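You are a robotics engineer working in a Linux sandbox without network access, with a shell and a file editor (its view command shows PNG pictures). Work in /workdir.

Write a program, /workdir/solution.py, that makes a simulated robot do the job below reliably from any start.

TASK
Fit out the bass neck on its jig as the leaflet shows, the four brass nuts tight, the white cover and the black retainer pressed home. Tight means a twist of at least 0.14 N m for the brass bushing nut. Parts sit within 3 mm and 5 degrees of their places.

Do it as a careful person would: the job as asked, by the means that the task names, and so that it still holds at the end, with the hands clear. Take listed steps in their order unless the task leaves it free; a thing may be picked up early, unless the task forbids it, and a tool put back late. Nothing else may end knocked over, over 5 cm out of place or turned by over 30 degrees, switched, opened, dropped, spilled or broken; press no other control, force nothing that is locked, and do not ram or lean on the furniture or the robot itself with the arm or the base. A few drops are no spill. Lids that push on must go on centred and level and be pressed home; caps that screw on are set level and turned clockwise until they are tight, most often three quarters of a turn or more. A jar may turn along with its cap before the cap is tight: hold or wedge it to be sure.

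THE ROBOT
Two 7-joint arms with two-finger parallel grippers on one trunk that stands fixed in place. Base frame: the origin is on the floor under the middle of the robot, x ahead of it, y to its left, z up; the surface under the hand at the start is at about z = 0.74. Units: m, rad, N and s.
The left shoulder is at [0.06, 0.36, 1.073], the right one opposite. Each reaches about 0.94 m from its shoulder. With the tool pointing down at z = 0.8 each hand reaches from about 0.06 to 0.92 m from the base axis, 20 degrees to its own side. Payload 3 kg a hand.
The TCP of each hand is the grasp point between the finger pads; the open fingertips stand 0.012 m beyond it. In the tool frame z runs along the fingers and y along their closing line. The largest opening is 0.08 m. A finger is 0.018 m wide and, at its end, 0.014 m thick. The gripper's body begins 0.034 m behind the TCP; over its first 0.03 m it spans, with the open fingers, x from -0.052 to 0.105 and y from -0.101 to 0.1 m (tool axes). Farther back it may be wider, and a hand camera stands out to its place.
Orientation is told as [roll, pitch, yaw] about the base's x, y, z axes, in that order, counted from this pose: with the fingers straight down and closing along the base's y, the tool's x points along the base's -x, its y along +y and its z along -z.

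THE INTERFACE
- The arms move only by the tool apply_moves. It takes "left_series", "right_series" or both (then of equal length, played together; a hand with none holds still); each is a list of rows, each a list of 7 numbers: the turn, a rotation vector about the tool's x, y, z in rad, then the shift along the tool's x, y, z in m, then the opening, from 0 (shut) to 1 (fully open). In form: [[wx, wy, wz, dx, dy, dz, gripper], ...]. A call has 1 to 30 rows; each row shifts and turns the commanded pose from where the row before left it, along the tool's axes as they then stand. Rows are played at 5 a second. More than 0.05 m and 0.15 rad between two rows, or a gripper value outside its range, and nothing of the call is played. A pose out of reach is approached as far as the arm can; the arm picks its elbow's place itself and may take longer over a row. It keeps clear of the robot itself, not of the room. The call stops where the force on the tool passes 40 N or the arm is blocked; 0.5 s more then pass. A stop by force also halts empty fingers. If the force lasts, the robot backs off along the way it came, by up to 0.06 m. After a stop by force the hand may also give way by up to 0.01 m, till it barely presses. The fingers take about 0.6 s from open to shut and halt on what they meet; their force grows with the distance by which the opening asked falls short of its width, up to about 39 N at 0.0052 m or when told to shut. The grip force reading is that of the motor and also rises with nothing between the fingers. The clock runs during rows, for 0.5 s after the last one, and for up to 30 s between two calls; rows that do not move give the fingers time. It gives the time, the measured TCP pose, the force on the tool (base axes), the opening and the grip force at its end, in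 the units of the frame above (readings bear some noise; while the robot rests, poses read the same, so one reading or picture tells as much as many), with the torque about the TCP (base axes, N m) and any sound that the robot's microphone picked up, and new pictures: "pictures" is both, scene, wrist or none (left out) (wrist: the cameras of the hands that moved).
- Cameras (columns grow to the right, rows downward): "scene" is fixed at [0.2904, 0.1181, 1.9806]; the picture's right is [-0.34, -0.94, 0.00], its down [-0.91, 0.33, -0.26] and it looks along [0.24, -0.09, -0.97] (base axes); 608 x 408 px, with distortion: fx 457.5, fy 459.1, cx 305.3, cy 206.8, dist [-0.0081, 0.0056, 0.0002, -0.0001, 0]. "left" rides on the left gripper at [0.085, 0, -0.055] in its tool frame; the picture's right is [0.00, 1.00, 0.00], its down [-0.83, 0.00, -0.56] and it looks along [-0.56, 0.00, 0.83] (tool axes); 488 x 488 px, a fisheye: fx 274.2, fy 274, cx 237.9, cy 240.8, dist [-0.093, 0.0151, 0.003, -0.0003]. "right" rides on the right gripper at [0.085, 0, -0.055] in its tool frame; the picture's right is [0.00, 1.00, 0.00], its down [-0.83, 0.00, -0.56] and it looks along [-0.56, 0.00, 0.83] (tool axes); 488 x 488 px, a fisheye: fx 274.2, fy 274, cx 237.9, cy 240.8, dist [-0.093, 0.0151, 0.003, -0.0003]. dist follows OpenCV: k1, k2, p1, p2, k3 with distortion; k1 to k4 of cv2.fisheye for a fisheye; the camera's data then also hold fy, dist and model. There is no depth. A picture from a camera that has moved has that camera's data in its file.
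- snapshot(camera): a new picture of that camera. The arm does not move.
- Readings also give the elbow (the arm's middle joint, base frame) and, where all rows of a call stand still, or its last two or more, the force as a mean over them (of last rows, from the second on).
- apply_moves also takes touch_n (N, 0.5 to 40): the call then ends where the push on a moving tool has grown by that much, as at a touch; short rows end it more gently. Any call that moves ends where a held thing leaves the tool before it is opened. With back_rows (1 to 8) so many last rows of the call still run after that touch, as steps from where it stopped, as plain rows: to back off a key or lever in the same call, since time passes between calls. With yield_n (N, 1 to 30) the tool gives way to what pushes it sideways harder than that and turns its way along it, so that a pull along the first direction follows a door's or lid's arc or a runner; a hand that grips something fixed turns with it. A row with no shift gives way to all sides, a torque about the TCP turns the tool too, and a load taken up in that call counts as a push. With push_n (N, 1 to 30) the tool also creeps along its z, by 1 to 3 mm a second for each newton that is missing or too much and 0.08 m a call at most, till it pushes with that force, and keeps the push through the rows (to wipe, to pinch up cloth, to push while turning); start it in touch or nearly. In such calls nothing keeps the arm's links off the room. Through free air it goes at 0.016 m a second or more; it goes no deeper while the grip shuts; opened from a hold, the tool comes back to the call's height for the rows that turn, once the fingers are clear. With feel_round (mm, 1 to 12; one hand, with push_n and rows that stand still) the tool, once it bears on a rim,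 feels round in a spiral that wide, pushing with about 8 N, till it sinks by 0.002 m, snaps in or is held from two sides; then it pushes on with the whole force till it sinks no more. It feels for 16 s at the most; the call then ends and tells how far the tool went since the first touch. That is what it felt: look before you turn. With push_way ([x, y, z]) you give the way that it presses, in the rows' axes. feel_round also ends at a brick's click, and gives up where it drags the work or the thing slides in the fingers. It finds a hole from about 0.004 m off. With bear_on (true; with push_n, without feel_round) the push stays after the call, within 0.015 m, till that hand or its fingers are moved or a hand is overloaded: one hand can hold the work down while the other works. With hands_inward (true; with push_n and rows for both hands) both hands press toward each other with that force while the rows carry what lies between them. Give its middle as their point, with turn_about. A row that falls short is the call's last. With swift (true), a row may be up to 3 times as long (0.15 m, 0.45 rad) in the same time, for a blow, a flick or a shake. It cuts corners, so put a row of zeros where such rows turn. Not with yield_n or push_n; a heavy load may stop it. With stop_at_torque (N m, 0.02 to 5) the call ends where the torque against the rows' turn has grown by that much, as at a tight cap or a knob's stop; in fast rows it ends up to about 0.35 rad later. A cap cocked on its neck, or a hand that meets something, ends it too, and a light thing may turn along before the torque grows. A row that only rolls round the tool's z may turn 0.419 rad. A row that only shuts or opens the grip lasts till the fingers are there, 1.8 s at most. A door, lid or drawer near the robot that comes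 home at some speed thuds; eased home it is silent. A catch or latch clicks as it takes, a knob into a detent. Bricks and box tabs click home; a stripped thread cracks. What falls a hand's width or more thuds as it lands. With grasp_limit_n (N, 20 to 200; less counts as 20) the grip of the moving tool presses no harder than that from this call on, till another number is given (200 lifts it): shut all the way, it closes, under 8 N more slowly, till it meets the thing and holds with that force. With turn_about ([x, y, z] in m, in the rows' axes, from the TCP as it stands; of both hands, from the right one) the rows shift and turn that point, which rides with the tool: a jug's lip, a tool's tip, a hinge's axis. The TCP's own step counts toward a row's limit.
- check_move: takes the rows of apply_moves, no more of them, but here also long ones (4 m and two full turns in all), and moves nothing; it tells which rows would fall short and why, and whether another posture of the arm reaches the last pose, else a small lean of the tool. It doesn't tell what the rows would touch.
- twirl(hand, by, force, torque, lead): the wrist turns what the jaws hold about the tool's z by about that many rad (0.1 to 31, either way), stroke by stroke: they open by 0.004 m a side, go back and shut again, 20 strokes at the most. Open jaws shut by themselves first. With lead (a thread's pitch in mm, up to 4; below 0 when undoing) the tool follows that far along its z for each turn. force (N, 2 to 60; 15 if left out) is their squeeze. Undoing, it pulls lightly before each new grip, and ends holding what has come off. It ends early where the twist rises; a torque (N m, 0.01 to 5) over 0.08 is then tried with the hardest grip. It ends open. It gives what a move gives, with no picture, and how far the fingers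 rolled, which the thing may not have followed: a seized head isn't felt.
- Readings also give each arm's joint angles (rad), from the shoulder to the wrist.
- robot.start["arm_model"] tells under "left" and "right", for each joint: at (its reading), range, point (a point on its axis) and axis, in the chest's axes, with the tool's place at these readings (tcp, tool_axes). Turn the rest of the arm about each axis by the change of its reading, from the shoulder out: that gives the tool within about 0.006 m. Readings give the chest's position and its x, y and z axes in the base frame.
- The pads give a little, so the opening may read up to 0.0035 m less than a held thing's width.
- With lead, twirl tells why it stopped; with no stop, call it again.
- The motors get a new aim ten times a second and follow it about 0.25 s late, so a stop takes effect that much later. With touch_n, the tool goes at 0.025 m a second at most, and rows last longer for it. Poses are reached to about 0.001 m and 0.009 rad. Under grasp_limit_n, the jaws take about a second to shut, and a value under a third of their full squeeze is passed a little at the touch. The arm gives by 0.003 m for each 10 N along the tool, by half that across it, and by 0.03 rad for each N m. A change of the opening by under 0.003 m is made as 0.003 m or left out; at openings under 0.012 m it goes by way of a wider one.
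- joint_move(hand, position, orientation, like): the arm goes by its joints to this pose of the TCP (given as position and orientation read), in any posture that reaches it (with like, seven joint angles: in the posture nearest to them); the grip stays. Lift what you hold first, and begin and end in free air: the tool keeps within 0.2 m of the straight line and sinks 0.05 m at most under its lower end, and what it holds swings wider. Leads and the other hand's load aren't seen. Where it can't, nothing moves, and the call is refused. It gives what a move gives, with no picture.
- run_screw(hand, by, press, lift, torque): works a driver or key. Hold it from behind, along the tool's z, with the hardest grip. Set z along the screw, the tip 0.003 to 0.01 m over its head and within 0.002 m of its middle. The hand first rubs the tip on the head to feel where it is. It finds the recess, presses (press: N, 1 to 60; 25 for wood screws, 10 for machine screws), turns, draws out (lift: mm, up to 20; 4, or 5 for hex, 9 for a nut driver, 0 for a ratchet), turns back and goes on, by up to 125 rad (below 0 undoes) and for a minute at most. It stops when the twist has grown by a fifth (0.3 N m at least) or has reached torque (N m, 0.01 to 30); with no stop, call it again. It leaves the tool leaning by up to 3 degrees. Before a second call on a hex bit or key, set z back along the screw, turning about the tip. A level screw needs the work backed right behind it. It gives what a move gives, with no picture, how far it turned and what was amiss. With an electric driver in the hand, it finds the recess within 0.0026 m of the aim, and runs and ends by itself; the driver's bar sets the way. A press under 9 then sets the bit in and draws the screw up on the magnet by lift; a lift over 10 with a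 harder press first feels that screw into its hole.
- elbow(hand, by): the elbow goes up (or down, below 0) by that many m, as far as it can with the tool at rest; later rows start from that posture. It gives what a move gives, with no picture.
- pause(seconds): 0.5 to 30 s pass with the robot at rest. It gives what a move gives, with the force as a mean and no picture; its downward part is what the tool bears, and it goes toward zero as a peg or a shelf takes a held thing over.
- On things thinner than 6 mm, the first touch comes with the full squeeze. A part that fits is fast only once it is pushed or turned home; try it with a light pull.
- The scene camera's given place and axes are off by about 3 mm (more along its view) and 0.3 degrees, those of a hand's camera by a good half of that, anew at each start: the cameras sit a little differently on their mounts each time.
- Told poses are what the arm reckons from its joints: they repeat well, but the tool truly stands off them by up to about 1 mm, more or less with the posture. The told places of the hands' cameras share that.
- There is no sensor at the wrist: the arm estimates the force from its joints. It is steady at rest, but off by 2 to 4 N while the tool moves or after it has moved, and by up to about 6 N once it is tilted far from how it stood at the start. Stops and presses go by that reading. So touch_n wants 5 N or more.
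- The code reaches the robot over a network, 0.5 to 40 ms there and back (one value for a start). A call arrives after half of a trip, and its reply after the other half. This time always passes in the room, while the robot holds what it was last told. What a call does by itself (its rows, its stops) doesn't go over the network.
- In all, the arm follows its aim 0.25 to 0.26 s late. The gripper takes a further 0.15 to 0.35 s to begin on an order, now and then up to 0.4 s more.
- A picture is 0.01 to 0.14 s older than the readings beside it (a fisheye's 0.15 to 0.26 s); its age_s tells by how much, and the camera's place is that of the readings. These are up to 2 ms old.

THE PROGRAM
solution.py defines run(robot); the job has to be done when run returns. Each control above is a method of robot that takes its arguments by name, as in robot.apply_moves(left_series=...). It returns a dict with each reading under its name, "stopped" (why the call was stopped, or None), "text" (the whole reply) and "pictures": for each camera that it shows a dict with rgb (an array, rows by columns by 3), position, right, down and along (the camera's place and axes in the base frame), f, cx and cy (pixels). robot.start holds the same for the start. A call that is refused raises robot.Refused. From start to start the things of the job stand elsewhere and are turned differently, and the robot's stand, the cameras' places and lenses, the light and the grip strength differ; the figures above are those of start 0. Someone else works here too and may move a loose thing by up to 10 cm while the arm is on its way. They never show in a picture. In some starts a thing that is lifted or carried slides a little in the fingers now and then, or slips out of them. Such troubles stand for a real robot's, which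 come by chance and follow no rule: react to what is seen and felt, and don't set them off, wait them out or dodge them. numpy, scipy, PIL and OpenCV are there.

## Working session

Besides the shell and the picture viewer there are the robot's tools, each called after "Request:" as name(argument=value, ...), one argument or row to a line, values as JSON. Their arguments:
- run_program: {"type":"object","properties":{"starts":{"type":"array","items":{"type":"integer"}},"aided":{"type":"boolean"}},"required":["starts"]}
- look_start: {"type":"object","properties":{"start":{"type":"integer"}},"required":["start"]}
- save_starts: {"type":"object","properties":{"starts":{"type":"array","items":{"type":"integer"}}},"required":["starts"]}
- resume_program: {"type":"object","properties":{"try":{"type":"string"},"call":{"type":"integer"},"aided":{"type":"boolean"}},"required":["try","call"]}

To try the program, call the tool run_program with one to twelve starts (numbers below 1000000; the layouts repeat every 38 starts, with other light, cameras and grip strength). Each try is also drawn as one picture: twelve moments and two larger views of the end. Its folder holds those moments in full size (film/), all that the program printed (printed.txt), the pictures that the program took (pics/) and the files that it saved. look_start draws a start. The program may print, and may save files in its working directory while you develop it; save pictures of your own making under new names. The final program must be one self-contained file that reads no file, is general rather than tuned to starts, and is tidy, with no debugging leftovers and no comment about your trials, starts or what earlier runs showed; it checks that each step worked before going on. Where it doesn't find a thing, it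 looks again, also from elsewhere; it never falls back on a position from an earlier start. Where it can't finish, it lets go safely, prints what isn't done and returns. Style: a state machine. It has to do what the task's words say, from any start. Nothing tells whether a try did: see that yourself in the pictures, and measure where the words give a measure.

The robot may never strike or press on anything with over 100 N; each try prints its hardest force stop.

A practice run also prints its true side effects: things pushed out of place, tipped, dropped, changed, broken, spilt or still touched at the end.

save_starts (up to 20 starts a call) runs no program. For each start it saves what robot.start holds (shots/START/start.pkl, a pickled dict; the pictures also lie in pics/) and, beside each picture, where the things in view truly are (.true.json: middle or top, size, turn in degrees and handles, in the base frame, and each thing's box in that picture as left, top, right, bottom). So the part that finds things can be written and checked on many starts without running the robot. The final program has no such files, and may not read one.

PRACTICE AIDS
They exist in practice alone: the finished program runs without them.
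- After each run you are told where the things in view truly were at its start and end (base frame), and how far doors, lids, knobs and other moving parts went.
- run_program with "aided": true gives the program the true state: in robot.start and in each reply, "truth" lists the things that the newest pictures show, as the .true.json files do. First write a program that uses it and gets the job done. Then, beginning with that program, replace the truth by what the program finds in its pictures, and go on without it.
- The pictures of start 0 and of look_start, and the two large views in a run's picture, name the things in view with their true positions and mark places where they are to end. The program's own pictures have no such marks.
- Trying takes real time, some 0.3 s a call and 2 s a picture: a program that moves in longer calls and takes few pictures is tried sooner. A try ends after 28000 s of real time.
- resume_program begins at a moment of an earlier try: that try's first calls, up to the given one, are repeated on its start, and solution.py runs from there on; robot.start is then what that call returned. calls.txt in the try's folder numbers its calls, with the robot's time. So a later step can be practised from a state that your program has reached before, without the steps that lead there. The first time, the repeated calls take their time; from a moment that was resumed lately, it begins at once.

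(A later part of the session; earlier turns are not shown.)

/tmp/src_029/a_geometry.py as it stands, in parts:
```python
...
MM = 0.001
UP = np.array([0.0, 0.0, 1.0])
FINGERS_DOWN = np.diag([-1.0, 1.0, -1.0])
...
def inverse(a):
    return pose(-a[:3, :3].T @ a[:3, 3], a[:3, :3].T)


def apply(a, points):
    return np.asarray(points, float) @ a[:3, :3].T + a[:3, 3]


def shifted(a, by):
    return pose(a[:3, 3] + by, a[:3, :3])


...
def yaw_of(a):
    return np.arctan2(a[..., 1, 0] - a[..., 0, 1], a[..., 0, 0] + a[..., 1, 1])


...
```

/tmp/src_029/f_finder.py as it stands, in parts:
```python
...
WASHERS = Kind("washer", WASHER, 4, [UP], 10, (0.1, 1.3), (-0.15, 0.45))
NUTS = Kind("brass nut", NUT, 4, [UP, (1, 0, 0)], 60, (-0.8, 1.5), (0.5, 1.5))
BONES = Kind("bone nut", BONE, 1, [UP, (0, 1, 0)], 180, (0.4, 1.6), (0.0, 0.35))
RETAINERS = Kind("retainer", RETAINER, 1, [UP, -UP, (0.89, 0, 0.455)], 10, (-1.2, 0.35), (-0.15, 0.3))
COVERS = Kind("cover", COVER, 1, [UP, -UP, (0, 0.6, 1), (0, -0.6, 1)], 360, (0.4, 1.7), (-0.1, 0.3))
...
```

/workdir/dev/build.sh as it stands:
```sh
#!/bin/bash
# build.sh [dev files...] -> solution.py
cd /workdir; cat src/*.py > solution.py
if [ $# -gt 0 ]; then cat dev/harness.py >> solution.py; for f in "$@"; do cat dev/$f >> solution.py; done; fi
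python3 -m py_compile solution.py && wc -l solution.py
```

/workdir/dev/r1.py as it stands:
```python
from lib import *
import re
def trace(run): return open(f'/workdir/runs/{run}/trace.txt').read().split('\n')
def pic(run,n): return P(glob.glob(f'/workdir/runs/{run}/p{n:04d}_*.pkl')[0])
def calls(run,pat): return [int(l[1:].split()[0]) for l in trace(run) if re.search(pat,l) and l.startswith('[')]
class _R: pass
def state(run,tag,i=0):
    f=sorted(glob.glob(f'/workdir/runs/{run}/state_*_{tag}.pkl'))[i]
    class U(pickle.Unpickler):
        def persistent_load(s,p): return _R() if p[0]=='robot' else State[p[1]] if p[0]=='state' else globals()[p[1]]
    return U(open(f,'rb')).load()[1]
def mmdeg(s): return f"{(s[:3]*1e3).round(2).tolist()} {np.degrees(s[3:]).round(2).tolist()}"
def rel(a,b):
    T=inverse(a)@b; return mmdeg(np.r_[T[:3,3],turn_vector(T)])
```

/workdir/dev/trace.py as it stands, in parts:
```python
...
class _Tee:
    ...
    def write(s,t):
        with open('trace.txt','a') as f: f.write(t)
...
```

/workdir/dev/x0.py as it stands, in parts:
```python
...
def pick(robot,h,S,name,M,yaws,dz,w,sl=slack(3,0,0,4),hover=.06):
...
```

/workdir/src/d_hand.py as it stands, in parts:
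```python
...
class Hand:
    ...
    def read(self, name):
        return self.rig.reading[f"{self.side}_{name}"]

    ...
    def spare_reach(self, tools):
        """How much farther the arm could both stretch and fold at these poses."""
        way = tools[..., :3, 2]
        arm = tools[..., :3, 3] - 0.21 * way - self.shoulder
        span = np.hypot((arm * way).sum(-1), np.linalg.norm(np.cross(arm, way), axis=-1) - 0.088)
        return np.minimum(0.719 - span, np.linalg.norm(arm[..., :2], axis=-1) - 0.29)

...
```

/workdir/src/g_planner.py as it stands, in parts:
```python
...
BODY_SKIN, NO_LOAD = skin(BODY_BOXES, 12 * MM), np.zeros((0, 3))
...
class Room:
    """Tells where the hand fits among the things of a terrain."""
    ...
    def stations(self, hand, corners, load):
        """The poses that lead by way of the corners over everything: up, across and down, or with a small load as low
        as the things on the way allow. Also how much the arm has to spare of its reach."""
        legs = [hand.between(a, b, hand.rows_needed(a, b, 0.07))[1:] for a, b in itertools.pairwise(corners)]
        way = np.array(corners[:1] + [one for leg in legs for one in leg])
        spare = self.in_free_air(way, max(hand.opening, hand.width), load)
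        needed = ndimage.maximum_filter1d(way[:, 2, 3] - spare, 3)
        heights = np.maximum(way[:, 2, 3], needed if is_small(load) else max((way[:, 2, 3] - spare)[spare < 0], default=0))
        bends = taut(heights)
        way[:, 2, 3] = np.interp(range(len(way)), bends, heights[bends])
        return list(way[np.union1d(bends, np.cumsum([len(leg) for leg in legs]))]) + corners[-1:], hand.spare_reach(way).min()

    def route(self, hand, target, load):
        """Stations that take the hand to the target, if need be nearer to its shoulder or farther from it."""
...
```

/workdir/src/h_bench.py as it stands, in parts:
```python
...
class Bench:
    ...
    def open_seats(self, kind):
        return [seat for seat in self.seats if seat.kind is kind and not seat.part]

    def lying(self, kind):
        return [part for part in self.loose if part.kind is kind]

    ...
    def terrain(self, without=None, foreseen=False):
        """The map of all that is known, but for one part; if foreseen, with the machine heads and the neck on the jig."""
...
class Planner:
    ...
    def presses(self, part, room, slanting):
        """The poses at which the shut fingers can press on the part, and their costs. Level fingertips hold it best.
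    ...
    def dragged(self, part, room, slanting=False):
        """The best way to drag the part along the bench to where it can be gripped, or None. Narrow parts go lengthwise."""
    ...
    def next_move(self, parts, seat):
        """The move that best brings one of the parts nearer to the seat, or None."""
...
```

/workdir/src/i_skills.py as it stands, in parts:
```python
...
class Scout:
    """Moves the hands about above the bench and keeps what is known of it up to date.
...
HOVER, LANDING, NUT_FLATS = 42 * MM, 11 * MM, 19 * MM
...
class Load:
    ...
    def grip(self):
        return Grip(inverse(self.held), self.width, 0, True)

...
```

```bash
cd /workdir && sed -n 278,415p src/i_skills.py; cat src/d_hand.py
```

```text
        above = apply(self.hand.pose, self.foot(self.held))[2] - height
        if above > -1.5 * MM:
            self.held, self.felt = shifted(self.held, -above * self.hand.pose[2, :3]), True
        return above

    def correct(self, picture):
        """Corrects the pose in the hand from a picture of that hand. The fewer edges show, the clearer a slip has to be."""
        kind, view, up = self.part.kind, [picture.from_tool()], self.hand.pose[2, :3]
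        points = apply(self.held, kind.shape.points)
        pinched = (np.abs(points[:, 0]) < 9 * MM) & (np.abs(points[:, 2] - 2 * MM) < 10 * MM)
        pinch = points[pinched].sum(0) / max(pinched.sum(), 1)
        yaws, found = (0, -0.12, 0.12, -0.25, 0.25) if kind.period > 10 else (0,), []
        unmoved = ([(0, 0, 0)], (0.25, 0.8, 1) if kind is RETAINERS else (0.6, 0.3, 1))
        for steps, (across, along, swing) in [unmoved] + SLIPS:
            across, along = (1.5, 0.1) if self.felt else (across, along)
            loose = np.r_[np.array([across, 0.3, along]) * MM, np.radians([0.7, swing, 2 * (kind.period > 10)])]
            for (x, z, angle), yaw in itertools.product(steps, yaws):
                pivot = pinch + np.array([x, 0, z]) * MM
                guess = pose(pivot, turn([0, math.radians(angle), 0])) @ pose(-pinch) @ self.held @ pose(yaw=yaw)
                if self.felt:
                    guess = shifted(guess, up * (up @ (self.foot(self.held) - self.foot(guess))))
                    pivot = self.foot(guess)
                found.append((fit(kind.shape, guess, view, loose, (3, 2, 1.5, 1.5), pivot=pivot), x == z == angle == 0))
        expected = max(found[0][0].count, 15)
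        scores = [seen.support * min(seen.count / expected, 1) + still * (0.03 + 3 / expected) for seen, still in found]
        self.held, self.felt = found[np.argmax(scores)][0].place, False


class Handler(Scout):
    """Picks parts up, passes them on, drags them and sets them down. failed holds the tool's poses that did not serve."""

    def __init__(self, rig):
        super().__init__(rig)
        self.load, self.failed = None, []

    @contextlib.contextmanager
    def trying(self, tool):
        try:
            yield
        except Trouble:
            self.failed.append(tool)
            raise

    def check_hold(self):
        if not self.load.is_there():
            raise Trouble(f"the {self.load.part.kind.name} has slipped out of the fingers")

    def carry(self, target):
        load, part = self.load, self.load.part
        try:
            self.travel(load.hand, target, Room(self.bench.terrain(part)), apply(load.held, part.kind.shape.points[::3]))
        finally:
            self.check_hold()

    def hover_over(self, hand, part, relative):
        """Brings the hand over a pose that is given in the part's frame."""
        self.doubt = part.middle
        with self.trying(part.place @ relative):
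            self.travel(hand, shifted(backed_off(part.place @ relative, 15 * MM), UP * 30 * MM))

    def make_sure_of(self, part, picture):
        """Corrects the place of a part that should lie under the hand."""
        loose = slack(2, 0.1, 0, 4) if part.kind.rests_level(part.place) else slack(1, 0.5, 2, 3)
        terrain = self.bench.terrain(part)
        seen, *rivals = (fit(part.kind.shape, guess, [picture], loose, (6, 4, 3, 2, 1.5), terrain)
                         for guess in [part.place] + beside(part.place))
        rivals = [rival for rival in rivals if rival.count > 0.8 * seen.count and gap(rival.place, seen.place)[0] > MM]
        least = max([0.3 if part.kind in (HEADS, RETAINERS) else 0.42] + [rival.support - 0.08 for rival in rivals])
        if seen.count > 15 and (seen.support < least or gap(seen.place, part.place)[0] > 4 * MM):
            raise Trouble(f"the {part.kind.name} is not where it was")
        part.place = seen.place

    def grasp(self, hand, part, grip):
        """Shuts the fingers on the part that lies between them, but not as far as the block on which a washer lies.

        Fingers that rub on the bench may be stopped on their way. A nut may turn its flats to them.
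        """
        miss = (inverse(hand.pose) @ part.place @ grip.tool)[:3, 3] * [1, 0, 1]
        for _ in range(3):
            if hand.set_opening(grip.width - 7 * MM if part.kind is WASHERS else 0):
                break
        least = NUT_FLATS if part.kind is NUTS else grip.width
        if not least - 3.4 * MM < hand.width < grip.width + (1.5 if grip.fitting else 4) * MM:
            hand.set_opening(opening_for(max(grip.width, hand.width)))
            raise Trouble(f"the fingers did not shut on the {part.kind.name} as they should")
        return Load(hand, part, pose(miss) @ inverse(grip.tool), grip.width)

    def lift(self, hand, part, grip):
        """Lowers the open fingers round the part, takes hold of it and lifts it a little."""
        tool = part.place @ grip.tool
        grazing = Room(self.bench.terrain(part)).headroom(1, tool[None], skin(finger_boxes(grip.width), 1))[0] < 0.7 * MM
        with self.trying(tool):
            arrived = hand.go(backed_off(tool, 15 * MM), 0.1)
            if not arrived or hand.ease_to(shifted(tool, -UP * 1.2 * MM * grazing)) > (1.5 + grazing) * MM:
                raise Trouble(f"the fingers were stopped short of the {part.kind.name}")
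            self.load = self.grasp(hand, part, grip)
            hand.go(shifted(hand.aim, UP * 15 * MM), 0.04)
            self.check_hold()

    def pick_up(self, part, pick):
        hand = self.use(pick.hand)
        hand.opening = opening_for(pick.grip.width)
        self.hover_over(hand, part, pick.grip.tool)
        self.make_sure_of(part, hand.look())
        self.lift(hand, part, pick.grip)

    def let_go(self):
        """Opens the fingers and takes them away."""
        load, self.load = self.load, None
        hand = load.hand
        load.part.place = hand.pose @ load.held
        hand.set_opening(opening_for(load.width))
        hand.follow([backed_off(hand.aim, 15 * MM), shifted(backed_off(hand.aim, 15 * MM), UP * 30 * MM)], 0.1)

    def set_down(self, place):
        """Sets the load down on the bench and looks how it has come to lie."""
        load, hand, self.doubt = self.load, self.load.hand, place[:3, 3]
        self.carry(load.tool_for(place, HOVER))
        load.correct(hand.look())
        hand.go(load.tool_for(place, 8 * MM), 0.08)
        hand.ease_to(load.tool_for(place, -0.5 * MM), 6)
        self.let_go()
        self.examine(load.part, [hand.look()])

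    def drag(self, drag):
        """Presses lightly on the part with the shut fingers, draws it along, and looks how it has come to lie."""
        hand, part, relative = self.use(drag.hand), drag.part, inverse(drag.part.place) @ drag.tool
        hand.opening = 0
        self.hover_over(hand, part, relative)
        self.make_sure_of(part, hand.look())
        hand.go(shifted(part.place @ relative, UP * 8 * MM), 0.1)
        hand.ease_to(shifted(part.place @ relative, -UP * 2 * MM), 5)
        start, before = hand.pose, part.middle
        rows = hand.rows(start, shifted(start, drag.shift), math.ceil(np.linalg.norm(drag.shift) / (6 * MM)))
        hand.push_down(6, [hand.row()] * 3 + rows)
        part.place = shifted(part.place, (hand.pose - start)[:3, 3] * [1, 1, 0])
        hand.go(shifted(hand.aim, UP * HOVER), 0.1)
        self.examine(part, [hand.look()])


# ---------------------------------------------------------------- the robot

class Trouble(Exception):
    """A step did not work out."""


class Rig:
    """The robot with its two hands and its newest readings."""

    def __init__(self, robot):
        self.robot, self.reading = robot, robot.start
        self.left, self.right = Hand(self, "left"), Hand(self, "right")
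        self.hands = (self.right, self.left)

    def other(self, hand):
        return self.left if hand is self.right else self.right

    def play(self, series, pictures="none", **options):
        """Plays each hand's rows; tells whether they ran to their end."""
        length = max(len(rows) for rows in series.values())
        for first in range(0, length, 30):
            last = min(first + 30, length)
            parts = {hand.side + "_series": (rows + [[0.0] * 6 + rows[-1][6:]] * length)[first:last]
                     for hand, rows in series.items()}
            self.reading = self.robot.apply_moves(pictures=pictures if last == length else "none", **parts, **options)
            if self.reading["stopped"] or "out of reach" in self.reading["text"]:
                for hand in series:
                    hand.aim = hand.pose
                return False
        return True

    def go(self, targets, speed=0.24, rest=0, **options):
        """Moves the hands to their targets together; tells whether they got there without a stop."""
        count = max(hand.rows_needed(hand.aim, target, speed) for hand, target in targets.items())
        series = {hand: hand.rows(hand.aim, target, count) + [hand.row()] * rest for hand, target in targets.items()}
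        return self.play(series, **options) and all([hand.arrive(target) for hand, target in targets.items()])


class Hand:
    """One arm with its gripper and camera.

    aim is the pose that its motors are taken to aim at. mount is how its camera truly sits, bias how far the tool's
    reading is off from what the camera's place tells, and offset brings that place into accord with the other hand's.
    """

    def __init__(self, rig, side):
        self.rig, self.side, self.sign = rig, side, 1 if side == "left" else -1
        self.shoulder = np.array([0.06, 0.36 * self.sign, 1.073])
        self.parking = pose([0.38, 0.55 * self.sign, 1.05], pointing())
        self.mount, self.bias, self.offset, self.tint = np.eye(4), np.zeros(6), np.zeros(3), None
        self.aim, self.opening, self.easy_posture = self.pose, self.width, list(self.read("joint angles"))

    def read(self, name):
        return self.rig.reading[f"{self.side}_{name}"]

    @property
    def pose(self):
        axes = Rotation.from_euler("xyz", self.read("orientation")).as_matrix() @ FINGERS_DOWN
        return nudged(pose(self.read("position"), axes), self.bias)

    @property
    def width(self):
        return self.read("width")

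    @property
    def last_joint(self):
        """The last joint's angle, counted clockwise as seen from the wrist."""
        return -self.sign * self.read("joint angles")[6]

    @property
    def last_joint_range(self):
        return np.sort(-self.sign * np.array(self.rig.robot.start["arm_model"][self.side]["range"][6]))

    @property
    def extent(self):
        """How far out from its shoulder the tool stands."""
        return np.linalg.norm((self.pose[:3, 3] - self.shoulder)[:2])

    @property
    def is_parked(self):
        return gap(self.aim, self.parking)[0] < 20 * MM

    @property
    def is_wound_up(self):
        """Whether the upper arm has turned far from its usual posture, for which the camera was set right."""
        return abs(self.read("joint angles")[2]) > 1.4

    def bearing(self, tools):
        return np.arctan2(tools[..., 1, 3] - self.shoulder[1], tools[..., 0, 3] - self.shoulder[0])

    def wrist(self, tools):
        """How far the last joint stands from the middle of its range at these poses."""
        return wrap(yaw_of(tools[..., :3, :3] @ FINGERS_DOWN) - self.bearing(tools) + self.sign * math.pi / 4)

    def spare_reach(self, tools):
        """How much farther the arm could both stretch and fold at these poses."""
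        way = tools[..., :3, 2]
        arm = tools[..., :3, 3] - 0.21 * way - self.shoulder
        span = np.hypot((arm * way).sum(-1), np.linalg.norm(np.cross(arm, way), axis=-1) - 0.088)
        return np.minimum(0.719 - span, np.linalg.norm(arm[..., :2], axis=-1) - 0.29)

    def strain(self, tools):
        """How awkward these poses are for the arm; infinite where it cannot take them."""
        lean, bearing, spare = np.arccos(np.clip(-tools[..., 2, 2], -1, 1)), self.bearing(tools), self.spare_reach(tools)
        sideways = tools[..., 1, 2] * np.cos(bearing) - tools[..., 0, 2] * np.sin(bearing)
        wrist = np.abs(self.wrist(tools)) + 0.8 * np.abs(sideways)
        cost = 1.5 * lean + 0.05 * wrist + np.maximum(wrist - 2, 0) + 1.6 * np.maximum(1 - spare / (35 * MM), 0)
        return np.where((lean < 1.1) & (wrist < 2.65) & (spare > 6 * MM), cost, np.inf)

    def drawn_in(self, tool, by):
        """The pose, moved level toward the shoulder."""
        return shifted(tool, by * unit((self.shoulder - tool[:3, 3]) * [1, 1, 0]))

    def swing(self, start, end):
        """The turn from one pose to the other: about the vertical, the way that the wrist allows, and the rest."""
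        yaw = self.wrist(end) - self.wrist(start) + self.bearing(end) - self.bearing(start)
        return yaw, turn_vector(start[:3, :3].T @ turn(-UP * yaw) @ end[:3, :3])

    def rows_needed(self, start, end, speed):
        yaw, rest = self.swing(start, end)
        return max(1, math.ceil(gap(start, end)[0] * 5 / speed), math.ceil((abs(yaw) + np.linalg.norm(rest)) / 0.145))

    def between(self, start, end, count):
        """The poses that cut the way from start to end into so many steps."""
        yaw, rest = self.swing(start, end)
        return [pose(start[:3, 3] + share * (end - start)[:3, 3],
                     turn(UP * yaw * share) @ start[:3, :3] @ turn(rest * share))
                for share in np.linspace(0, 1, count + 1)]

    def row(self, roll=0.0, ahead=0.0):
        return [0.0, 0.0, float(roll), 0.0, 0.0, float(ahead), float(np.clip(self.opening / 0.08, 0, 1))]

    def rows(self, start, end, count):
        steps = [inverse(a) @ b for a, b in itertools.pairwise(self.between(start, end, count))]
        return [turn_vector(step).tolist() + step[:3, 3].tolist() + self.row()[6:] for step in steps]

    def arrive(self, target):
        """Takes in where the tool has come to rest; tells whether that is at the target."""
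        far, turned = gap(self.pose, target)
        near = far < 8 * MM and turned < 0.08
        self.aim = nudged(target, 0.4 * step_between(target, self.pose)) if near else self.pose
        return near

    def go(self, target, speed=0.24, **options):
        return self.rig.go({self: target}, speed, **options)

    def follow(self, stations, speed=0.24, rest=0, **options):
        """Moves through several poses in one go, with a short halt at each corner."""
        rows = []
        for start, end in itertools.pairwise([self.aim] + stations):
            rows += [self.row()] * bool(rows) + self.rows(start, end, self.rows_needed(start, end, speed))
        return self.rig.play({self: rows + [self.row()] * rest}, **options) and self.arrive(stations[-1])

    def land(self, target, tolerance):
        """Comes to the target, anew if need be, till the tool stands within the tolerance sideways."""
        arrived = self.go(target, 0.08, rest=1)
        for _ in range(5):
            miss = step_between(target, self.pose)
            if not arrived or np.linalg.norm(miss[:2]) < tolerance and np.linalg.norm(miss[3:]) < 0.012:
                break
            arrived = self.follow([shifted(target, np.array([1.5, 1.5, 3]) * MM), target], rest=1)
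        return arrived

    def ease_to(self, target, force=7, speed=0.025):
        """Moves gently till the tool is at the target or bears on something; tells how far short it is held up."""
        way = unit((target - self.pose)[:3, 3])
        for _ in range(3):
            before = self.pose
            free = self.go(target, speed, touch_n=force)
            short, gone = (target - self.pose)[:3, 3] @ way, gap(self.pose, before)[0]
            if short < 0.6 * MM or not free and min(short, gone) < 2.5 * MM:
                break
        return 0.0 if free else short

    def push_down(self, force, rows, **options):
        """Plays the rows while pressing straight down with that force."""
        self.rig.play({self: rows}, push_n=force, push_way=(-self.pose[2, :3]).tolist(), **options)
        self.aim = self.pose

    def roll(self, angle, step, ahead=0.0, **options):
        """Turns the last joint (clockwise seen from the wrist) in rows of that step; tells whether nothing stopped it."""
        count = max(1, math.ceil(abs(angle) / step))
        done = self.rig.play({self: [self.row(angle / count, ahead / count)] * count}, **options)
        self.aim = self.pose
        return done

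    def unwind(self):
        """Takes the arm by its joints to the parking place, in a posture like the one it began with."""
        with contextlib.suppress(self.rig.robot.Refused):
            self.rig.reading = self.rig.robot.joint_move(hand=self.side, position=self.parking[:3, 3].tolist(),
                                                         orientation=[0.0, 0.0, 0.0], like=self.easy_posture)
        self.aim = self.pose

    def set_opening(self, width, **options):
        self.opening = width
        return self.rig.play({self: [self.row()]}, **options)

    def look(self):
        """A picture of the hand's camera, whose told place also shows how far the tool's reading is off."""
        self.rig.play({self: [self.row()]}, pictures="wrist")
        shot = self.rig.reading["pictures"][self.side]
        self.tint = table_tint(shot["rgb"]) if self.tint is None else self.tint
        picture = Picture(shot, self.width, self.mount, self.offset, self.tint)
        change = step_between(self.pose, picture.tool)
        self.bias, self.aim = self.bias + change, nudged(self.aim, change)
        return picture


def camera_on(spot, distance, yaw=0.0, pitch=0.0):
    """The tool's pose at which its camera looks straight at the spot."""
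    axes = pointing(yaw, pitch)
    return pose(spot - axes @ (CAMERA_SEAT[:3, 3] + distance * CAMERA_SEAT[:3, 2]), axes)
```

```bash
cd /workdir && python3 - <<'E'
import re
p='src/g_planner.py'; s=open(p).read()
s=s.replace("""        return list(way[np.union1d(bends, np.cumsum([len(leg) for leg in legs]))]) + corners[-1:], hand.spare_reach(way).min()
""","""        kept = np.union1d(bends, np.cumsum([len(leg) for leg in legs]))
        return list(way[kept]) + corners[-1:], hand.spare_reach(way).min()
""")
open(p,'w').write(s)
E
cat >> dev/trace.py <<'E'
Scout.vain_searches=0
E
dev/build.sh trace.py; head -20 dev/lib.py
cat > dev/q19.py <<'E'
from r1 import *
import time
run='029_start75'
job=state(run,'WASHERS',0); b=job.fitter.bench; pl=job.planner
for kind in (WASHERS,NUTS,BONES,COVERS,RETAINERS):
    seat=b.open_seats(kind)[0]; m=pl.next_move(b.lying(kind),seat); hand=m.pick.hand; part=m.part
    held=inverse(m.pick.grip.tool); room=Room(b.terrain(part))
    hand.opening=0; hand.aim=shifted(part.place@m.pick.grip.tool,UP*15*MM)
    target=shifted(m.put.place,UP*HOVER)@inverse(held); t=time.time()
    R=room.route(hand,target,apply(held,kind.shape.points[::3]))
    print(kind.name,hand.side,f'{time.time()-t:.2f}s',(hand.aim[:3,3]*1e3).round()); 
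    for s in R: print('   ',(s[:3,3]*1e3).round(), round(math.degrees(yaw_of(s[:3,:3]@FINGERS_DOWN))))
    hand.opening=.08; a=hand.aim; hand.aim=target
    R=room.route(hand,shifted(a,UP*.03),NO_LOAD); print('  back',[(s[:3,3]*1e3).round().tolist() for s in R])
    R=room.route(hand,hand.parking,NO_LOAD); print('  park',[(s[:3,3]*1e3).round().tolist() for s in R])
E
cd dev && python3 q19.py
```

```text
2746 solution.py
"""loads the src parts into one namespace for offline work"""
import sys,glob,pickle,os
sys.path.insert(0,'/workdir/dev')
for _f in sorted(glob.glob('/workdir/src/*.py')): exec(compile(open(_f).read(),_f,'exec'))
from v import sheet
def ori2R(o): return Rotation.from_euler('xyz',o).as_matrix()@FINGERS_DOWN
def P(f,mount=None):
    import re
    d=pickle.load(open(f,'rb'))
    if 'told' in d:
        p=Picture.__new__(Picture); p.__dict__.update(d); p.rgb=p.rgb.astype(np.float32)
        p.tool=p.told@inverse(CAMERA_SEAT)
        if mount is not None: p.place=p.told@mount
    else:
        p=Picture(d,0.08,np.eye(4) if mount is None else mount,np.zeros(3),None); p.truth=d.get('truth')
    p.name=f
    return p
def PP(g,mount=None): return [P(f,mount) for f in sorted(glob.glob('/workdir/runs/'+g))]
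def gam(im,g=0.6): return (255*(np.clip(im,0,255)/255.)**g).astype(np.uint8)
def zoom(p,at,half,n=400,things=(),g=.7,terrain=None):
washer right 0.03s [584. -65. 780.]
    [584. -65. 782.] 15
    [605.  -5. 823.] 44
    [626.  54. 847.] 73
    [638.  90. 854.] 90
  back [[584.0, -65.0, 847.0], [584.0, -65.0, 810.0]]
  park [[380.0, -550.0, 1050.0]]
brass nut right 0.03s [631. -27. 776.]
    [631. -27. 784.] 71
    [633.   5. 823.] 76
    [636.  58. 849.] 85
    [638.  90. 863.] 90
  back [[631.0, -27.0, 806.0]]
  park [[380.0, -550.0, 1050.0]]
bone nut left 0.03s [ 476. -234.  773.]
    [552.  28. 847.] -32
    [568.  81. 853.] -24
    [614. 238. 866.] 0
  back [[476.0, -234.0, 848.0], [476.0, -234.0, 803.0]]
  park [[380.0, 550.0, 1050.0]]
cover right 0.03s [ 397. -166.  774.]
    [526.  56. 846.] 96
    [533.  68. 848.] 96
    [573. 138. 854.] 93
    [614. 208. 854.] 90
  back [[397.0, -166.0, 848.0], [397.0, -166.0, 804.0]]
  park [[380.0, -550.0, 1050.0]]
retainer right 0.03s [393. -34. 780.]
    [530.  63. 847.] 90
    [572.  93. 858.] 90
    [614. 122. 859.] 90
  back [[393.0, -34.0, 847.0], [393.0, -34.0, 810.0]]
  park [[380.0, -550.0, 1050.0]]
```

```bash
cd /workdir/dev && cat > q20.py <<'E'
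from r1 import *
import time
for run,tag,kind in (('027_start27','COVER',COVERS),('029_start73','COVER',COVERS)):
    job=state(run,tag,0); b=job.fitter.bench; part=b.lying(kind)[0]
    pl=job.planner; room=Room(b.terrain(part)); t=time.time()
    T,c=pl.presses(part,room,False); m=pl.dragged(part,room); print(run,len(T),m and (round(m.cost,2),m.shift.round(3)),round(time.time()-t))
E
python3 q20.py; grep -l DRAG ../runs/02*/trace.txt; grep -h DRAG ../runs/02[5-9]*/trace.txt | head -20; ls ../runs/029_start71/state* ../runs/029_start73/state* | grep pkl | tr '\n' ' '
```

```text
027_start27 498 (np.float64(0.62), array([0.034, 0.034, 0.   ])) 5
029_start73 0 None 0
../runs/020_start20/trace.txt
../runs/021_start19/trace.txt
../runs/022_start15/trace.txt
../runs/022_start18/trace.txt
../runs/022_start31/trace.txt
../runs/023_start1/trace.txt
../runs/023_start20/trace.txt
../runs/023_start3/trace.txt
../runs/024_start0/trace.txt
../runs/024_start20/trace.txt
../runs/024_start3/trace.txt
../runs/025_start11/trace.txt
../runs/025_start16/trace.txt
../runs/027_start5/trace.txt
../runs/028_start27/trace.txt
../runs/029_start73/trace.txt
../runs/029_start76/trace.txt
../runs/029_start79/trace.txt
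[386 t=695] DRAG cover left 3.3 lean 13 by [-24.  42.   0.]
[575 t=1012] DRAG cover right 1.4 lean 0 by [-34.  34.   0.]
[598 t=1064] DRAG cover left 1.3 lean 0 by [-34. -34.   0.]
[48 t=129] DRAG cover left 1.1 lean 0 by [-80.  -0.   0.]
[60 t=151] DRAG cover left 0.5 lean 0 by [-46. -12.   0.]
[53 t=131] DRAG cover right 0.4 lean 0 by [24. 42.  0.]
[74 t=196] DRAG cover right 0.8 lean 0 by [24. 42.  0.]
[445 t=899] DRAG cover right 0.8 lean 0 by [24. 42.  0.]
[909 t=2072] DRAG cover left 1.6 lean 0 by [-11.  11.   0.]
[1082 t=2696] DRAG cover left 1.1 lean 0 by [15. -4.  0.]
[1374 t=3834] DRAG cover left 5.7 lean 50 by [ -8. -14.   0.]
[49 t=131] DRAG cover left 0.7 lean 0 by [11. 11.  0.]
[248 t=578] DRAG washer right 0.6 lean 0 by [16.  0.  0.]
../runs/029_start71/state_0085_CLEAR.pkl ../runs/029_start71/state_0103_MACHINE_HEADS.pkl ../runs/029_start71/state_0175_NECK.pkl ../runs/029_start71/state_0205_WASHERS.pkl ../runs/029_start71/state_0281_NUTS.pkl ../runs/029_start71/state_0296_NUTS.pkl ../runs/029_start71/state_0496_NUTS.pkl ../runs/029_start71/state_0514_NUTS.pkl ../runs/029_start71/state_2871_RECOVER.pkl ../runs/029_start71/state_2872_CAP.pkl ../runs/029_start73/state_0045_CLEAR.pkl ../runs/029_start73/state_0067_MACHINE_HEADS.pkl ../runs/029_start73/state_0139_NECK.pkl ../runs/029_start73/state_0170_WASHERS.pkl ../runs/029_start73/state_0239_NUTS.pkl ../runs/029_start73/state_0253_NUTS.pkl ../runs/029_start73/state_0311_NUTS.pkl ../runs/029_start73/state_0327_NUTS.pkl ../runs/029_start73/state_0393_NUTS.pkl ../runs/029_start73/state_0407_NUTS.pkl ../runs/029_start73/state_0467_NUTS.pkl ../runs/029_start73/state_0483_NUTS.pkl ../runs/029_start73/state_0545_NUTS.pkl ../runs/029_start73/state_0552_BONE_NUT.pkl ../runs/029_start73/state_0570_RETAINER.pkl ../runs/029_start73/state_0594_COVER.pkl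 ../runs/029_start73/state_0595_RECOVER.pkl ../runs/029_start73/state_0613_COVER.pkl ../runs/029_start73/state_0614_RECOVER.pkl ../runs/029_start73/state_0632_COVER.pkl ../runs/029_start73/state_0633_RECOVER.pkl ../runs/029_start73/state_0651_COVER.pkl ../runs/029_start73/state_0685_RECOVER.pkl ../runs/029_start73/state_0699_COVER.pkl ../runs/029_start73/state_0831_RECOVER.pkl ../runs/029_start73/state_0853_COVER.pkl ../runs/029_start73/state_0987_RECOVER.pkl ../runs/029_start73/state_1005_COVER.pkl ../runs/029_start73/state_1230_RECOVER.pkl ../runs/029_start73/state_1250_COVER.pkl ../runs/029_start73/state_1293_RECOVER.pkl ../runs/029_start73/state_1320_COVER.pkl ../runs/029_start73/state_1354_RECOVER.pkl ../runs/029_start73/state_1374_COVER.pkl ../runs/029_start73/state_1446_RECOVER.pkl ../runs/029_start73/state_1464_COVER.pkl ../runs/029_start73/state_1465_STUCK.pkl 
```

Request:
resume_program(
  try="029_start71",
  call=296,
)

```text
start 71: the program ran to its end; ended at 1330 s after 459 calls; force stops 0; side effects: none; picture: runs/030_start71/film.png
truly, at the start (base frame, m): machine head middle [0.602, -0.01, 0.767], turned -4.0 degrees; machine head middle [0.51, -0.021, 0.767], turned -51.0 degrees; machine head middle [0.59, -0.132, 0.767], turned -171.0 degrees; machine head middle [0.518, -0.169, 0.767], turned -179.0 degrees; bass neck middle [0.532, 0.432, 0.753], turned -88.0 degrees; headstock washer middle [0.691, -0.047, 0.757], turned -94.0 degrees; headstock washer middle [0.688, -0.099, 0.757], turned -94.0 degrees; headstock washer middle [0.685, -0.151, 0.757], turned -94.0 degrees; headstock washer middle [0.682, -0.202, 0.757], turned -94.0 degrees; bone string nut middle [0.54, -0.259, 0.746], turned -111.0 degrees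; brass bushing nut middle [0.619, -0.266, 0.744], turned -159.0 degrees; brass bushing nut middle [0.624, 0.098, 0.744], turned 104.0 degrees; brass bushing nut middle [0.671, -0.296, 0.744], turned 7.0 degrees; brass bushing nut middle [0.524, -0.093, 0.744], turned -40.0 degrees; truss rod cover middle [0.748, -0.031, 0.753], turned -9.0 degrees; round string retainer middle [0.825, -0.085, 0.758], turned 154.0 degrees
truly, at the end (base frame, m): machine head middle [0.668, 0.155, 0.797], turned 89.0 degrees; machine head middle [0.762, 0.155, 0.797], turned -90.0 degrees; machine head middle [0.669, 0.09, 0.797], turned 90.0 degrees; machine head middle [0.762, 0.09, 0.797], turned -90.0 degrees; bass neck middle [0.716, 0.416, 0.797], turned -90.0 degrees; headstock washer middle [0.691, 0.154, 0.8], turned -60.0 degrees; headstock washer middle [0.739, 0.089, 0.8], turned -147.0 degrees; headstock washer middle [0.739, 0.155, 0.8], turned -129.0 degrees; headstock washer middle [0.691, 0.09, 0.8], turned -46.0 degrees; bone string nut middle [0.715, 0.237, 0.811], turned -90.0 degrees; brass bushing nut middle [0.691, 0.09, 0.804], turned -163.0 degrees; brass bushing nut middle [0.739, 0.155, 0.804], turned 3.0 degrees; brass bushing nut middle [0.691, 0.155, 0.804], turned 2.0 degrees; brass bushing nut middle [0.739, 0.09, 0.804], turned -55.0 degrees; truss rod cover middle [0.716, 0.199, 0.798], turned -91.0 degrees; round string retainer middle [0.715, 0.122, 0.8], turned -129.0 degrees
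DONE {} [755 t=1330] real 1543
```

```bash
cd /workdir; grep -v "^\[.*\(anchor\|seen_in\)" runs/030_start71/trace.txt | cut -c1-190 | head -90
```

```text
resume [563.6, [0.736, 0.0831, 0.8653], [0.382, 0.5508, 1.0511]] (np.float64(0.00020000000000000573), '/workdir/runs/029_start71/state_0296_NUTS.pkl')
[317 t=597]   stroke h=5.9 z=819.6 w 0.0183->0.0183 j 1.642->-3.506 calls 9 T=0.0 F=[0.1, -1.4, 2.6] False
[322 t=606]   stroke h=5.1 z=818.9 w 0.0183->0.0183 j 1.487->-3.353 calls 1 T=-0.21 F=[-1.0, -2.5, 2.8] False
[327 t=617]   stroke h=4.3 z=817.1 w 0.0183->0.0183 j 1.634->-3.362 calls 1 T=-0.11 F=[-2.1, 1.1, 2.1] False
[332 t=626]   stroke h=3.5 z=817.7 w 0.0183->0.0183 j 1.646->-3.349 calls 1 T=-0.18 F=[-2.1, 1.2, 4.3] False
[337 t=636]   stroke h=2.7 z=815.6 w 0.0183->0.0183 j 1.646->-3.358 calls 1 T=-0.09 F=[-1.3, 1.5, 1.3] False
[350 t=656]   stroke h=1.9 z=815.6 w 0.0183->0.0183 j 1.66->-3.447 calls 9 T=-0.26 F=[1.5, -1.6, 2.1] False
[355 t=668]   stroke h=1.1 z=815.7 w 0.0183->0.0183 j 1.546->-3.353 calls 1 T=-0.11 F=[-3.1, 1.4, 1.0] False
[365 t=682]   stroke h=0.3 z=815.8 w 0.0183->0.0192 j 1.644->0.122 calls 6 T=0.3 F=[0.8, -1.0, 0.8] True
[374 t=693] STATE NUTS real 280
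[374 t=693] MOVE brass nut [619.0, -266.0, 744.0] seat right>right cost 0.2 lean 0,0 w19 p0.0
[376 t=704]  UNWIND left [-0.55, -0.52, 0.012, 2.642, 0.01, 1.021, -0.545]
[378 t=709]  sure brass nut [-0.3, 0.51, 0.01] [0.0, -0.0, -0.19] s=0.71 n=124
[381 t=712]  grasp w 0.0183 want 0.019 miss [0.26, 0.0, -0.5]
[384 t=717]  inhand [0.2, 0.2, 0.0] [0.1, -1.0, -0.3] s=0.78/0.78 n=82  0.0183
[388 t=723]  insert True off [-0.53, -0.16, -0.32] [0.11, 0.07, -0.2]
[392 t=728] STATE NUTS real 329
[399 t=739]   stroke h=6.5 z=819.9 w 0.0183->0.0183 j -2.766->1.737 calls 1 T=0.07 F=[-2.6, 0.9, 1.7] False
[404 t=748]   stroke h=5.8 z=817.9 w 0.0183->0.0183 j -3.197->1.721 calls 1 T=0.23 F=[-3.3, 1.4, 0.4] False
[409 t=758]   stroke h=5.0 z=818.3 w 0.0183->0.0183 j -3.204->1.705 calls 1 T=0.09 F=[0.8, 2.2, -1.0] False
[420 t=775]   stroke h=4.3 z=816.5 w 0.0183->0.0183 j -3.208->1.977 calls 8 T=0.15 F=[-0.4, 0.8, -1.4] False
[425 t=785]   stroke h=3.4 z=816.7 w 0.0183->0.0183 j -2.951->1.724 calls 1 T=0.16 F=[0.3, 2.9, -0.1] False
[437 t=801]   stroke h=2.7 z=815.1 w 0.0183->0.0183 j -3.196->1.957 calls 9 T=0.11 F=[-0.8, 2.9, -2.1] False
[442 t=814]   stroke h=1.9 z=815.1 w 0.0183->0.0183 j -2.979->1.724 calls 1 T=0.01 F=[1.1, 2.4, 0.3] False
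[459 t=836]   stroke h=1.1 z=815.6 w 0.0183->0.0195 j -3.176->-1.133 calls 13 T=0.27 F=[-0.4, 4.0, -0.2] True
[468 t=848] STATE NUTS real 601
[468 t=848] MOVE brass nut [493.0, -303.0, 744.0] seat left>left cost 1.4 lean 10,10 w19 p0.0
[471 t=859]  sure brass nut [-0.24, 0.45, 0.02] [-0.0, -0.0, -0.71] s=0.87 n=123
[476 t=864]  grasp w 0.0186 want 0.019 miss [-0.42, 0.0, -0.08]
[479 t=871]  inhand [-0.2, 0.1, -0.2] [0.1, -0.3, -0.4] s=0.91/0.91 n=79  0.0186
[486 t=881]  insert True off [0.2, 0.53, -0.78] [-0.21, -0.03, 0.18]
[490 t=886] STATE NUTS real 657
[497 t=897]   stroke h=5.9 z=819.3 w 0.0183->0.0183 j 1.44->-3.218 calls 1 T=-0.06 F=[1.4, 0.4, 2.6] False
[501 t=906]   stroke h=5.2 z=817.5 w 0.0186->0.0186 j 1.63->-3.21 calls 1 T=-0.25 F=[0.8, -1.6, 1.4] False
[506 t=914]   stroke h=4.4 z=817.9 w 0.0183->0.0183 j 0.696->-3.306 calls 1 T=0.08 F=[2.1, -0.7, 1.5] False
[510 t=923]   stroke h=3.8 z=816.3 w 0.0186->0.0186 j 1.553->-3.224 calls 1 T=-0.11 F=[3.2, -0.6, 1.8] False
[515 t=933]   stroke h=3.0 z=816.9 w 0.0183->0.0183 j 1.637->-3.222 calls 1 T=-0.04 F=[5.3, -0.8, 2.3] False
[520 t=944]   stroke h=2.2 z=815.1 w 0.0183->0.0183 j 1.614->-3.203 calls 1 T=-0.05 F=[4.0, 0.4, 2.1] False
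[533 t=963]   stroke h=1.5 z=815.1 w 0.0183->0.0183 j 0.717->-3.527 calls 9 T=-0.1 F=[2.1, -3.2, 1.2] False
[546 t=982]   stroke h=0.8 z=815.1 w 0.0183->0.0208 j 1.344->-3.519 calls 9 T=-0.11 F=[-0.1, -0.1, 1.0] True
[555 t=996] STATE NUTS real 915
[555 t=996] MOVE brass nut [670.0, -296.0, 745.0] seat right>right cost 0.8 lean 15,15 w19 p0.0
[558 t=1003]  sure brass nut [-1.92, -1.37, -0.0] [0.0, -0.0, -0.03] s=0.80 n=121
[561 t=1006]  grasp w 0.0183 want 0.019 miss [0.12, 0.0, -1.61]
[564 t=1012]  inhand [0.8, 0.2, 0.3] [0.2, 0.0, 0.5] s=0.70/0.70 n=75  0.0183
[566 t=1015]  insert True off [-0.57, -0.99, 0.59] [0.04, 0.18, -0.23]
[570 t=1020] STATE NUTS real 954
[578 t=1036]   stroke h=6.2 z=818.7 w 0.0186->0.0183 j 1.293->-3.103 calls 1 T=-0.19 F=[0.3, -0.3, 1.7] False
[582 t=1045]   stroke h=5.5 z=817.6 w 0.0186->0.0186 j 0.677->-3.187 calls 1 T=-0.13 F=[0.2, 1.7, 2.1] False
[587 t=1054]   stroke h=4.9 z=817.9 w 0.0183->0.0183 j 0.606->-3.21 calls 1 T=0.0 F=[-2.8, 0.7, 0.5] False
[591 t=1062]   stroke h=4.3 z=817.5 w 0.0183->0.0183 j 0.581->-3.196 calls 1 T=0.05 F=[-2.0, 1.5, 2.3] False
[595 t=1070]   stroke h=3.7 z=815.9 w 0.0186->0.0186 j 0.59->-3.19 calls 1 T=-0.07 F=[-1.7, 0.0, 1.0] False
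[600 t=1080]   stroke h=3.1 z=815.8 w 0.0183->0.0183 j 0.607->-3.197 calls 1 T=-0.05 F=[-5.1, 0.6, 1.8] False
[613 t=1097]   stroke h=2.5 z=816.0 w 0.0183->0.0183 j 0.595->-3.409 calls 9 T=-0.15 F=[-4.9, 2.8, 2.5] False
[625 t=1116]   stroke h=1.9 z=814.6 w 0.0183->0.0183 j 1.314->-3.201 calls 9 T=-0.12 F=[1.4, 1.0, -0.2] False
[641 t=1137]   stroke h=1.1 z=815.4 w 0.0183->0.0195 j 0.572->-2.063 calls 13 T=0.22 F=[0.0, -0.2, 1.3] True
[650 t=1150] STATE NUTS real 1267
[657 t=1163] STATE BONE_NUT real 1284
[657 t=1163] MOVE bone nut [539.0, -259.0, 746.0] seat left>left cost 1.3 lean 5,5 w5 p0.0
[659 t=1169]  sure bone nut [0.13, -0.26, 0.0] [0.0, 0.0, -0.29] s=0.88 n=96
[662 t=1172]  grasp w 0.004 want 0.005 miss [-0.33, 0.0, -0.09]
[665 t=1178]  inhand [-0.0, 0.0, -0.0] [-0.1, 0.2, 0.0] s=0.78/0.78 n=44  0.004
[665 t=1178]  drift [-0.07, 0.02, 0.49] s=0.56 n=584
[674 t=1189]  insert True off [-0.24, -0.21, -0.14] [-0.05, 0.15, -0.03]
[678 t=1194] STATE RETAINER real 1330
[678 t=1194] MOVE retainer [824.0, -85.0, 758.0] seat right>right cost 1.0 lean 15,15 w19 p0.0
[681 t=1202]  sure retainer [0.8, 0.41, 0.0] [-0.0, -0.0, -0.12] s=0.39 n=83
[684 t=1205]  grasp w 0.0177 want 0.0188 miss [0.37, 0.0, -1.49]
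[687 t=1210]  inhand [-0.1, 0.1, -0.4] [0.3, -0.3, 0.0] s=0.61/0.61 n=64  0.0177
[687 t=1210]  drift [-0.06, -0.5, 0.32] s=0.58 n=277
[693 t=1219]  insert True off [0.41, 0.4, -1.16] [0.07, -0.02, 0.1]
[700 t=1235]  push 22 {} went [-0.2, -0.1, -1.3] z 822.0 F [-6.9, 2.0, 20.2] ['heard: snap']
[703 t=1238] STATE COVER real 1397
[703 t=1238] MOVE cover [748.0, -31.0, 753.0] spot right>right cost 0.7 lean 0,0 w40 p0.6
[706 t=1247]  sure cover [-0.04, 0.22, 0.03] [0.0, -0.0, -0.01] s=0.81 n=126
[709 t=1251]  grasp w 0.0387 want 0.0401 miss [0.52, 0.0, 0.37]
[712 t=1255]  inhand [-0.4, 0.0, -0.2] [-0.0, -0.8, 1.2] s=0.71/0.71 n=109  0.0387
[721 t=1268]  examine cover [492.08, 12.9, 739.16] [-0.14, -0.04, -30.09] -> ['[491.84, 11.53, 740.08] [-0.0, 0.0, -28.68]']
[721 t=1268] MOVE cover [492.0, 11.0, 745.0] seat left>left cost 0.9 lean 0,0 w22 p0.0
[724 t=1277]  sure cover [-0.32, 0.4, -0.02] [0.0, 0.0, -0.28] s=0.80 n=108
[727 t=1281]  grasp w 0.0201 want 0.0216 miss [0.27, 0.0, -0.33]
[730 t=1286]  inhand [-0.2, -0.1, -0.0] [-0.0, -0.2, 0.4] s=0.89/0.89 n=67  0.0201
[730 t=1286]  drift [0.29, -0.46, -0.16] s=0.75 n=269
[735 t=1293]  insert True off [0.1, 0.77, 0.52] [0.22, -0.02, -0.12]
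[742 t=1305]  push 22 {} went [0.2, -0.1, -0.4] z 815.7 F [-7.9, 2.6, 21.7] []
[743 t=1307]  push 28 {} went [0.0, 0.1, -0.9] z 814.8 F [-10.4, 3.2, 26.9] ['heard: snap']
[746 t=1310] STATE INSPECT real 1517
[753 t=1322] STATE DONE real 1536
The neck is fitted out.
```

```bash
cd /workdir && dev/build.sh trace.py && cp -r src /tmp/src_031 && (nohup bash -c 'for i in $(seq 1 400); do free -m | awk "/Mem/{printf \"%s \", \$3}"; ps -eo rss,pcpu,cmd --sort=-rss | grep -i python | head -9 | awk "{printf \"%d/%d \", \$1/1024, \$2}"; echo; sleep 10; done' > /tmp/mem.log 2>&1 &) ; df -h /workdir | tail -1
```

```text
2746 solution.py
/dev/vda        252G   13G   69G  16% /
```

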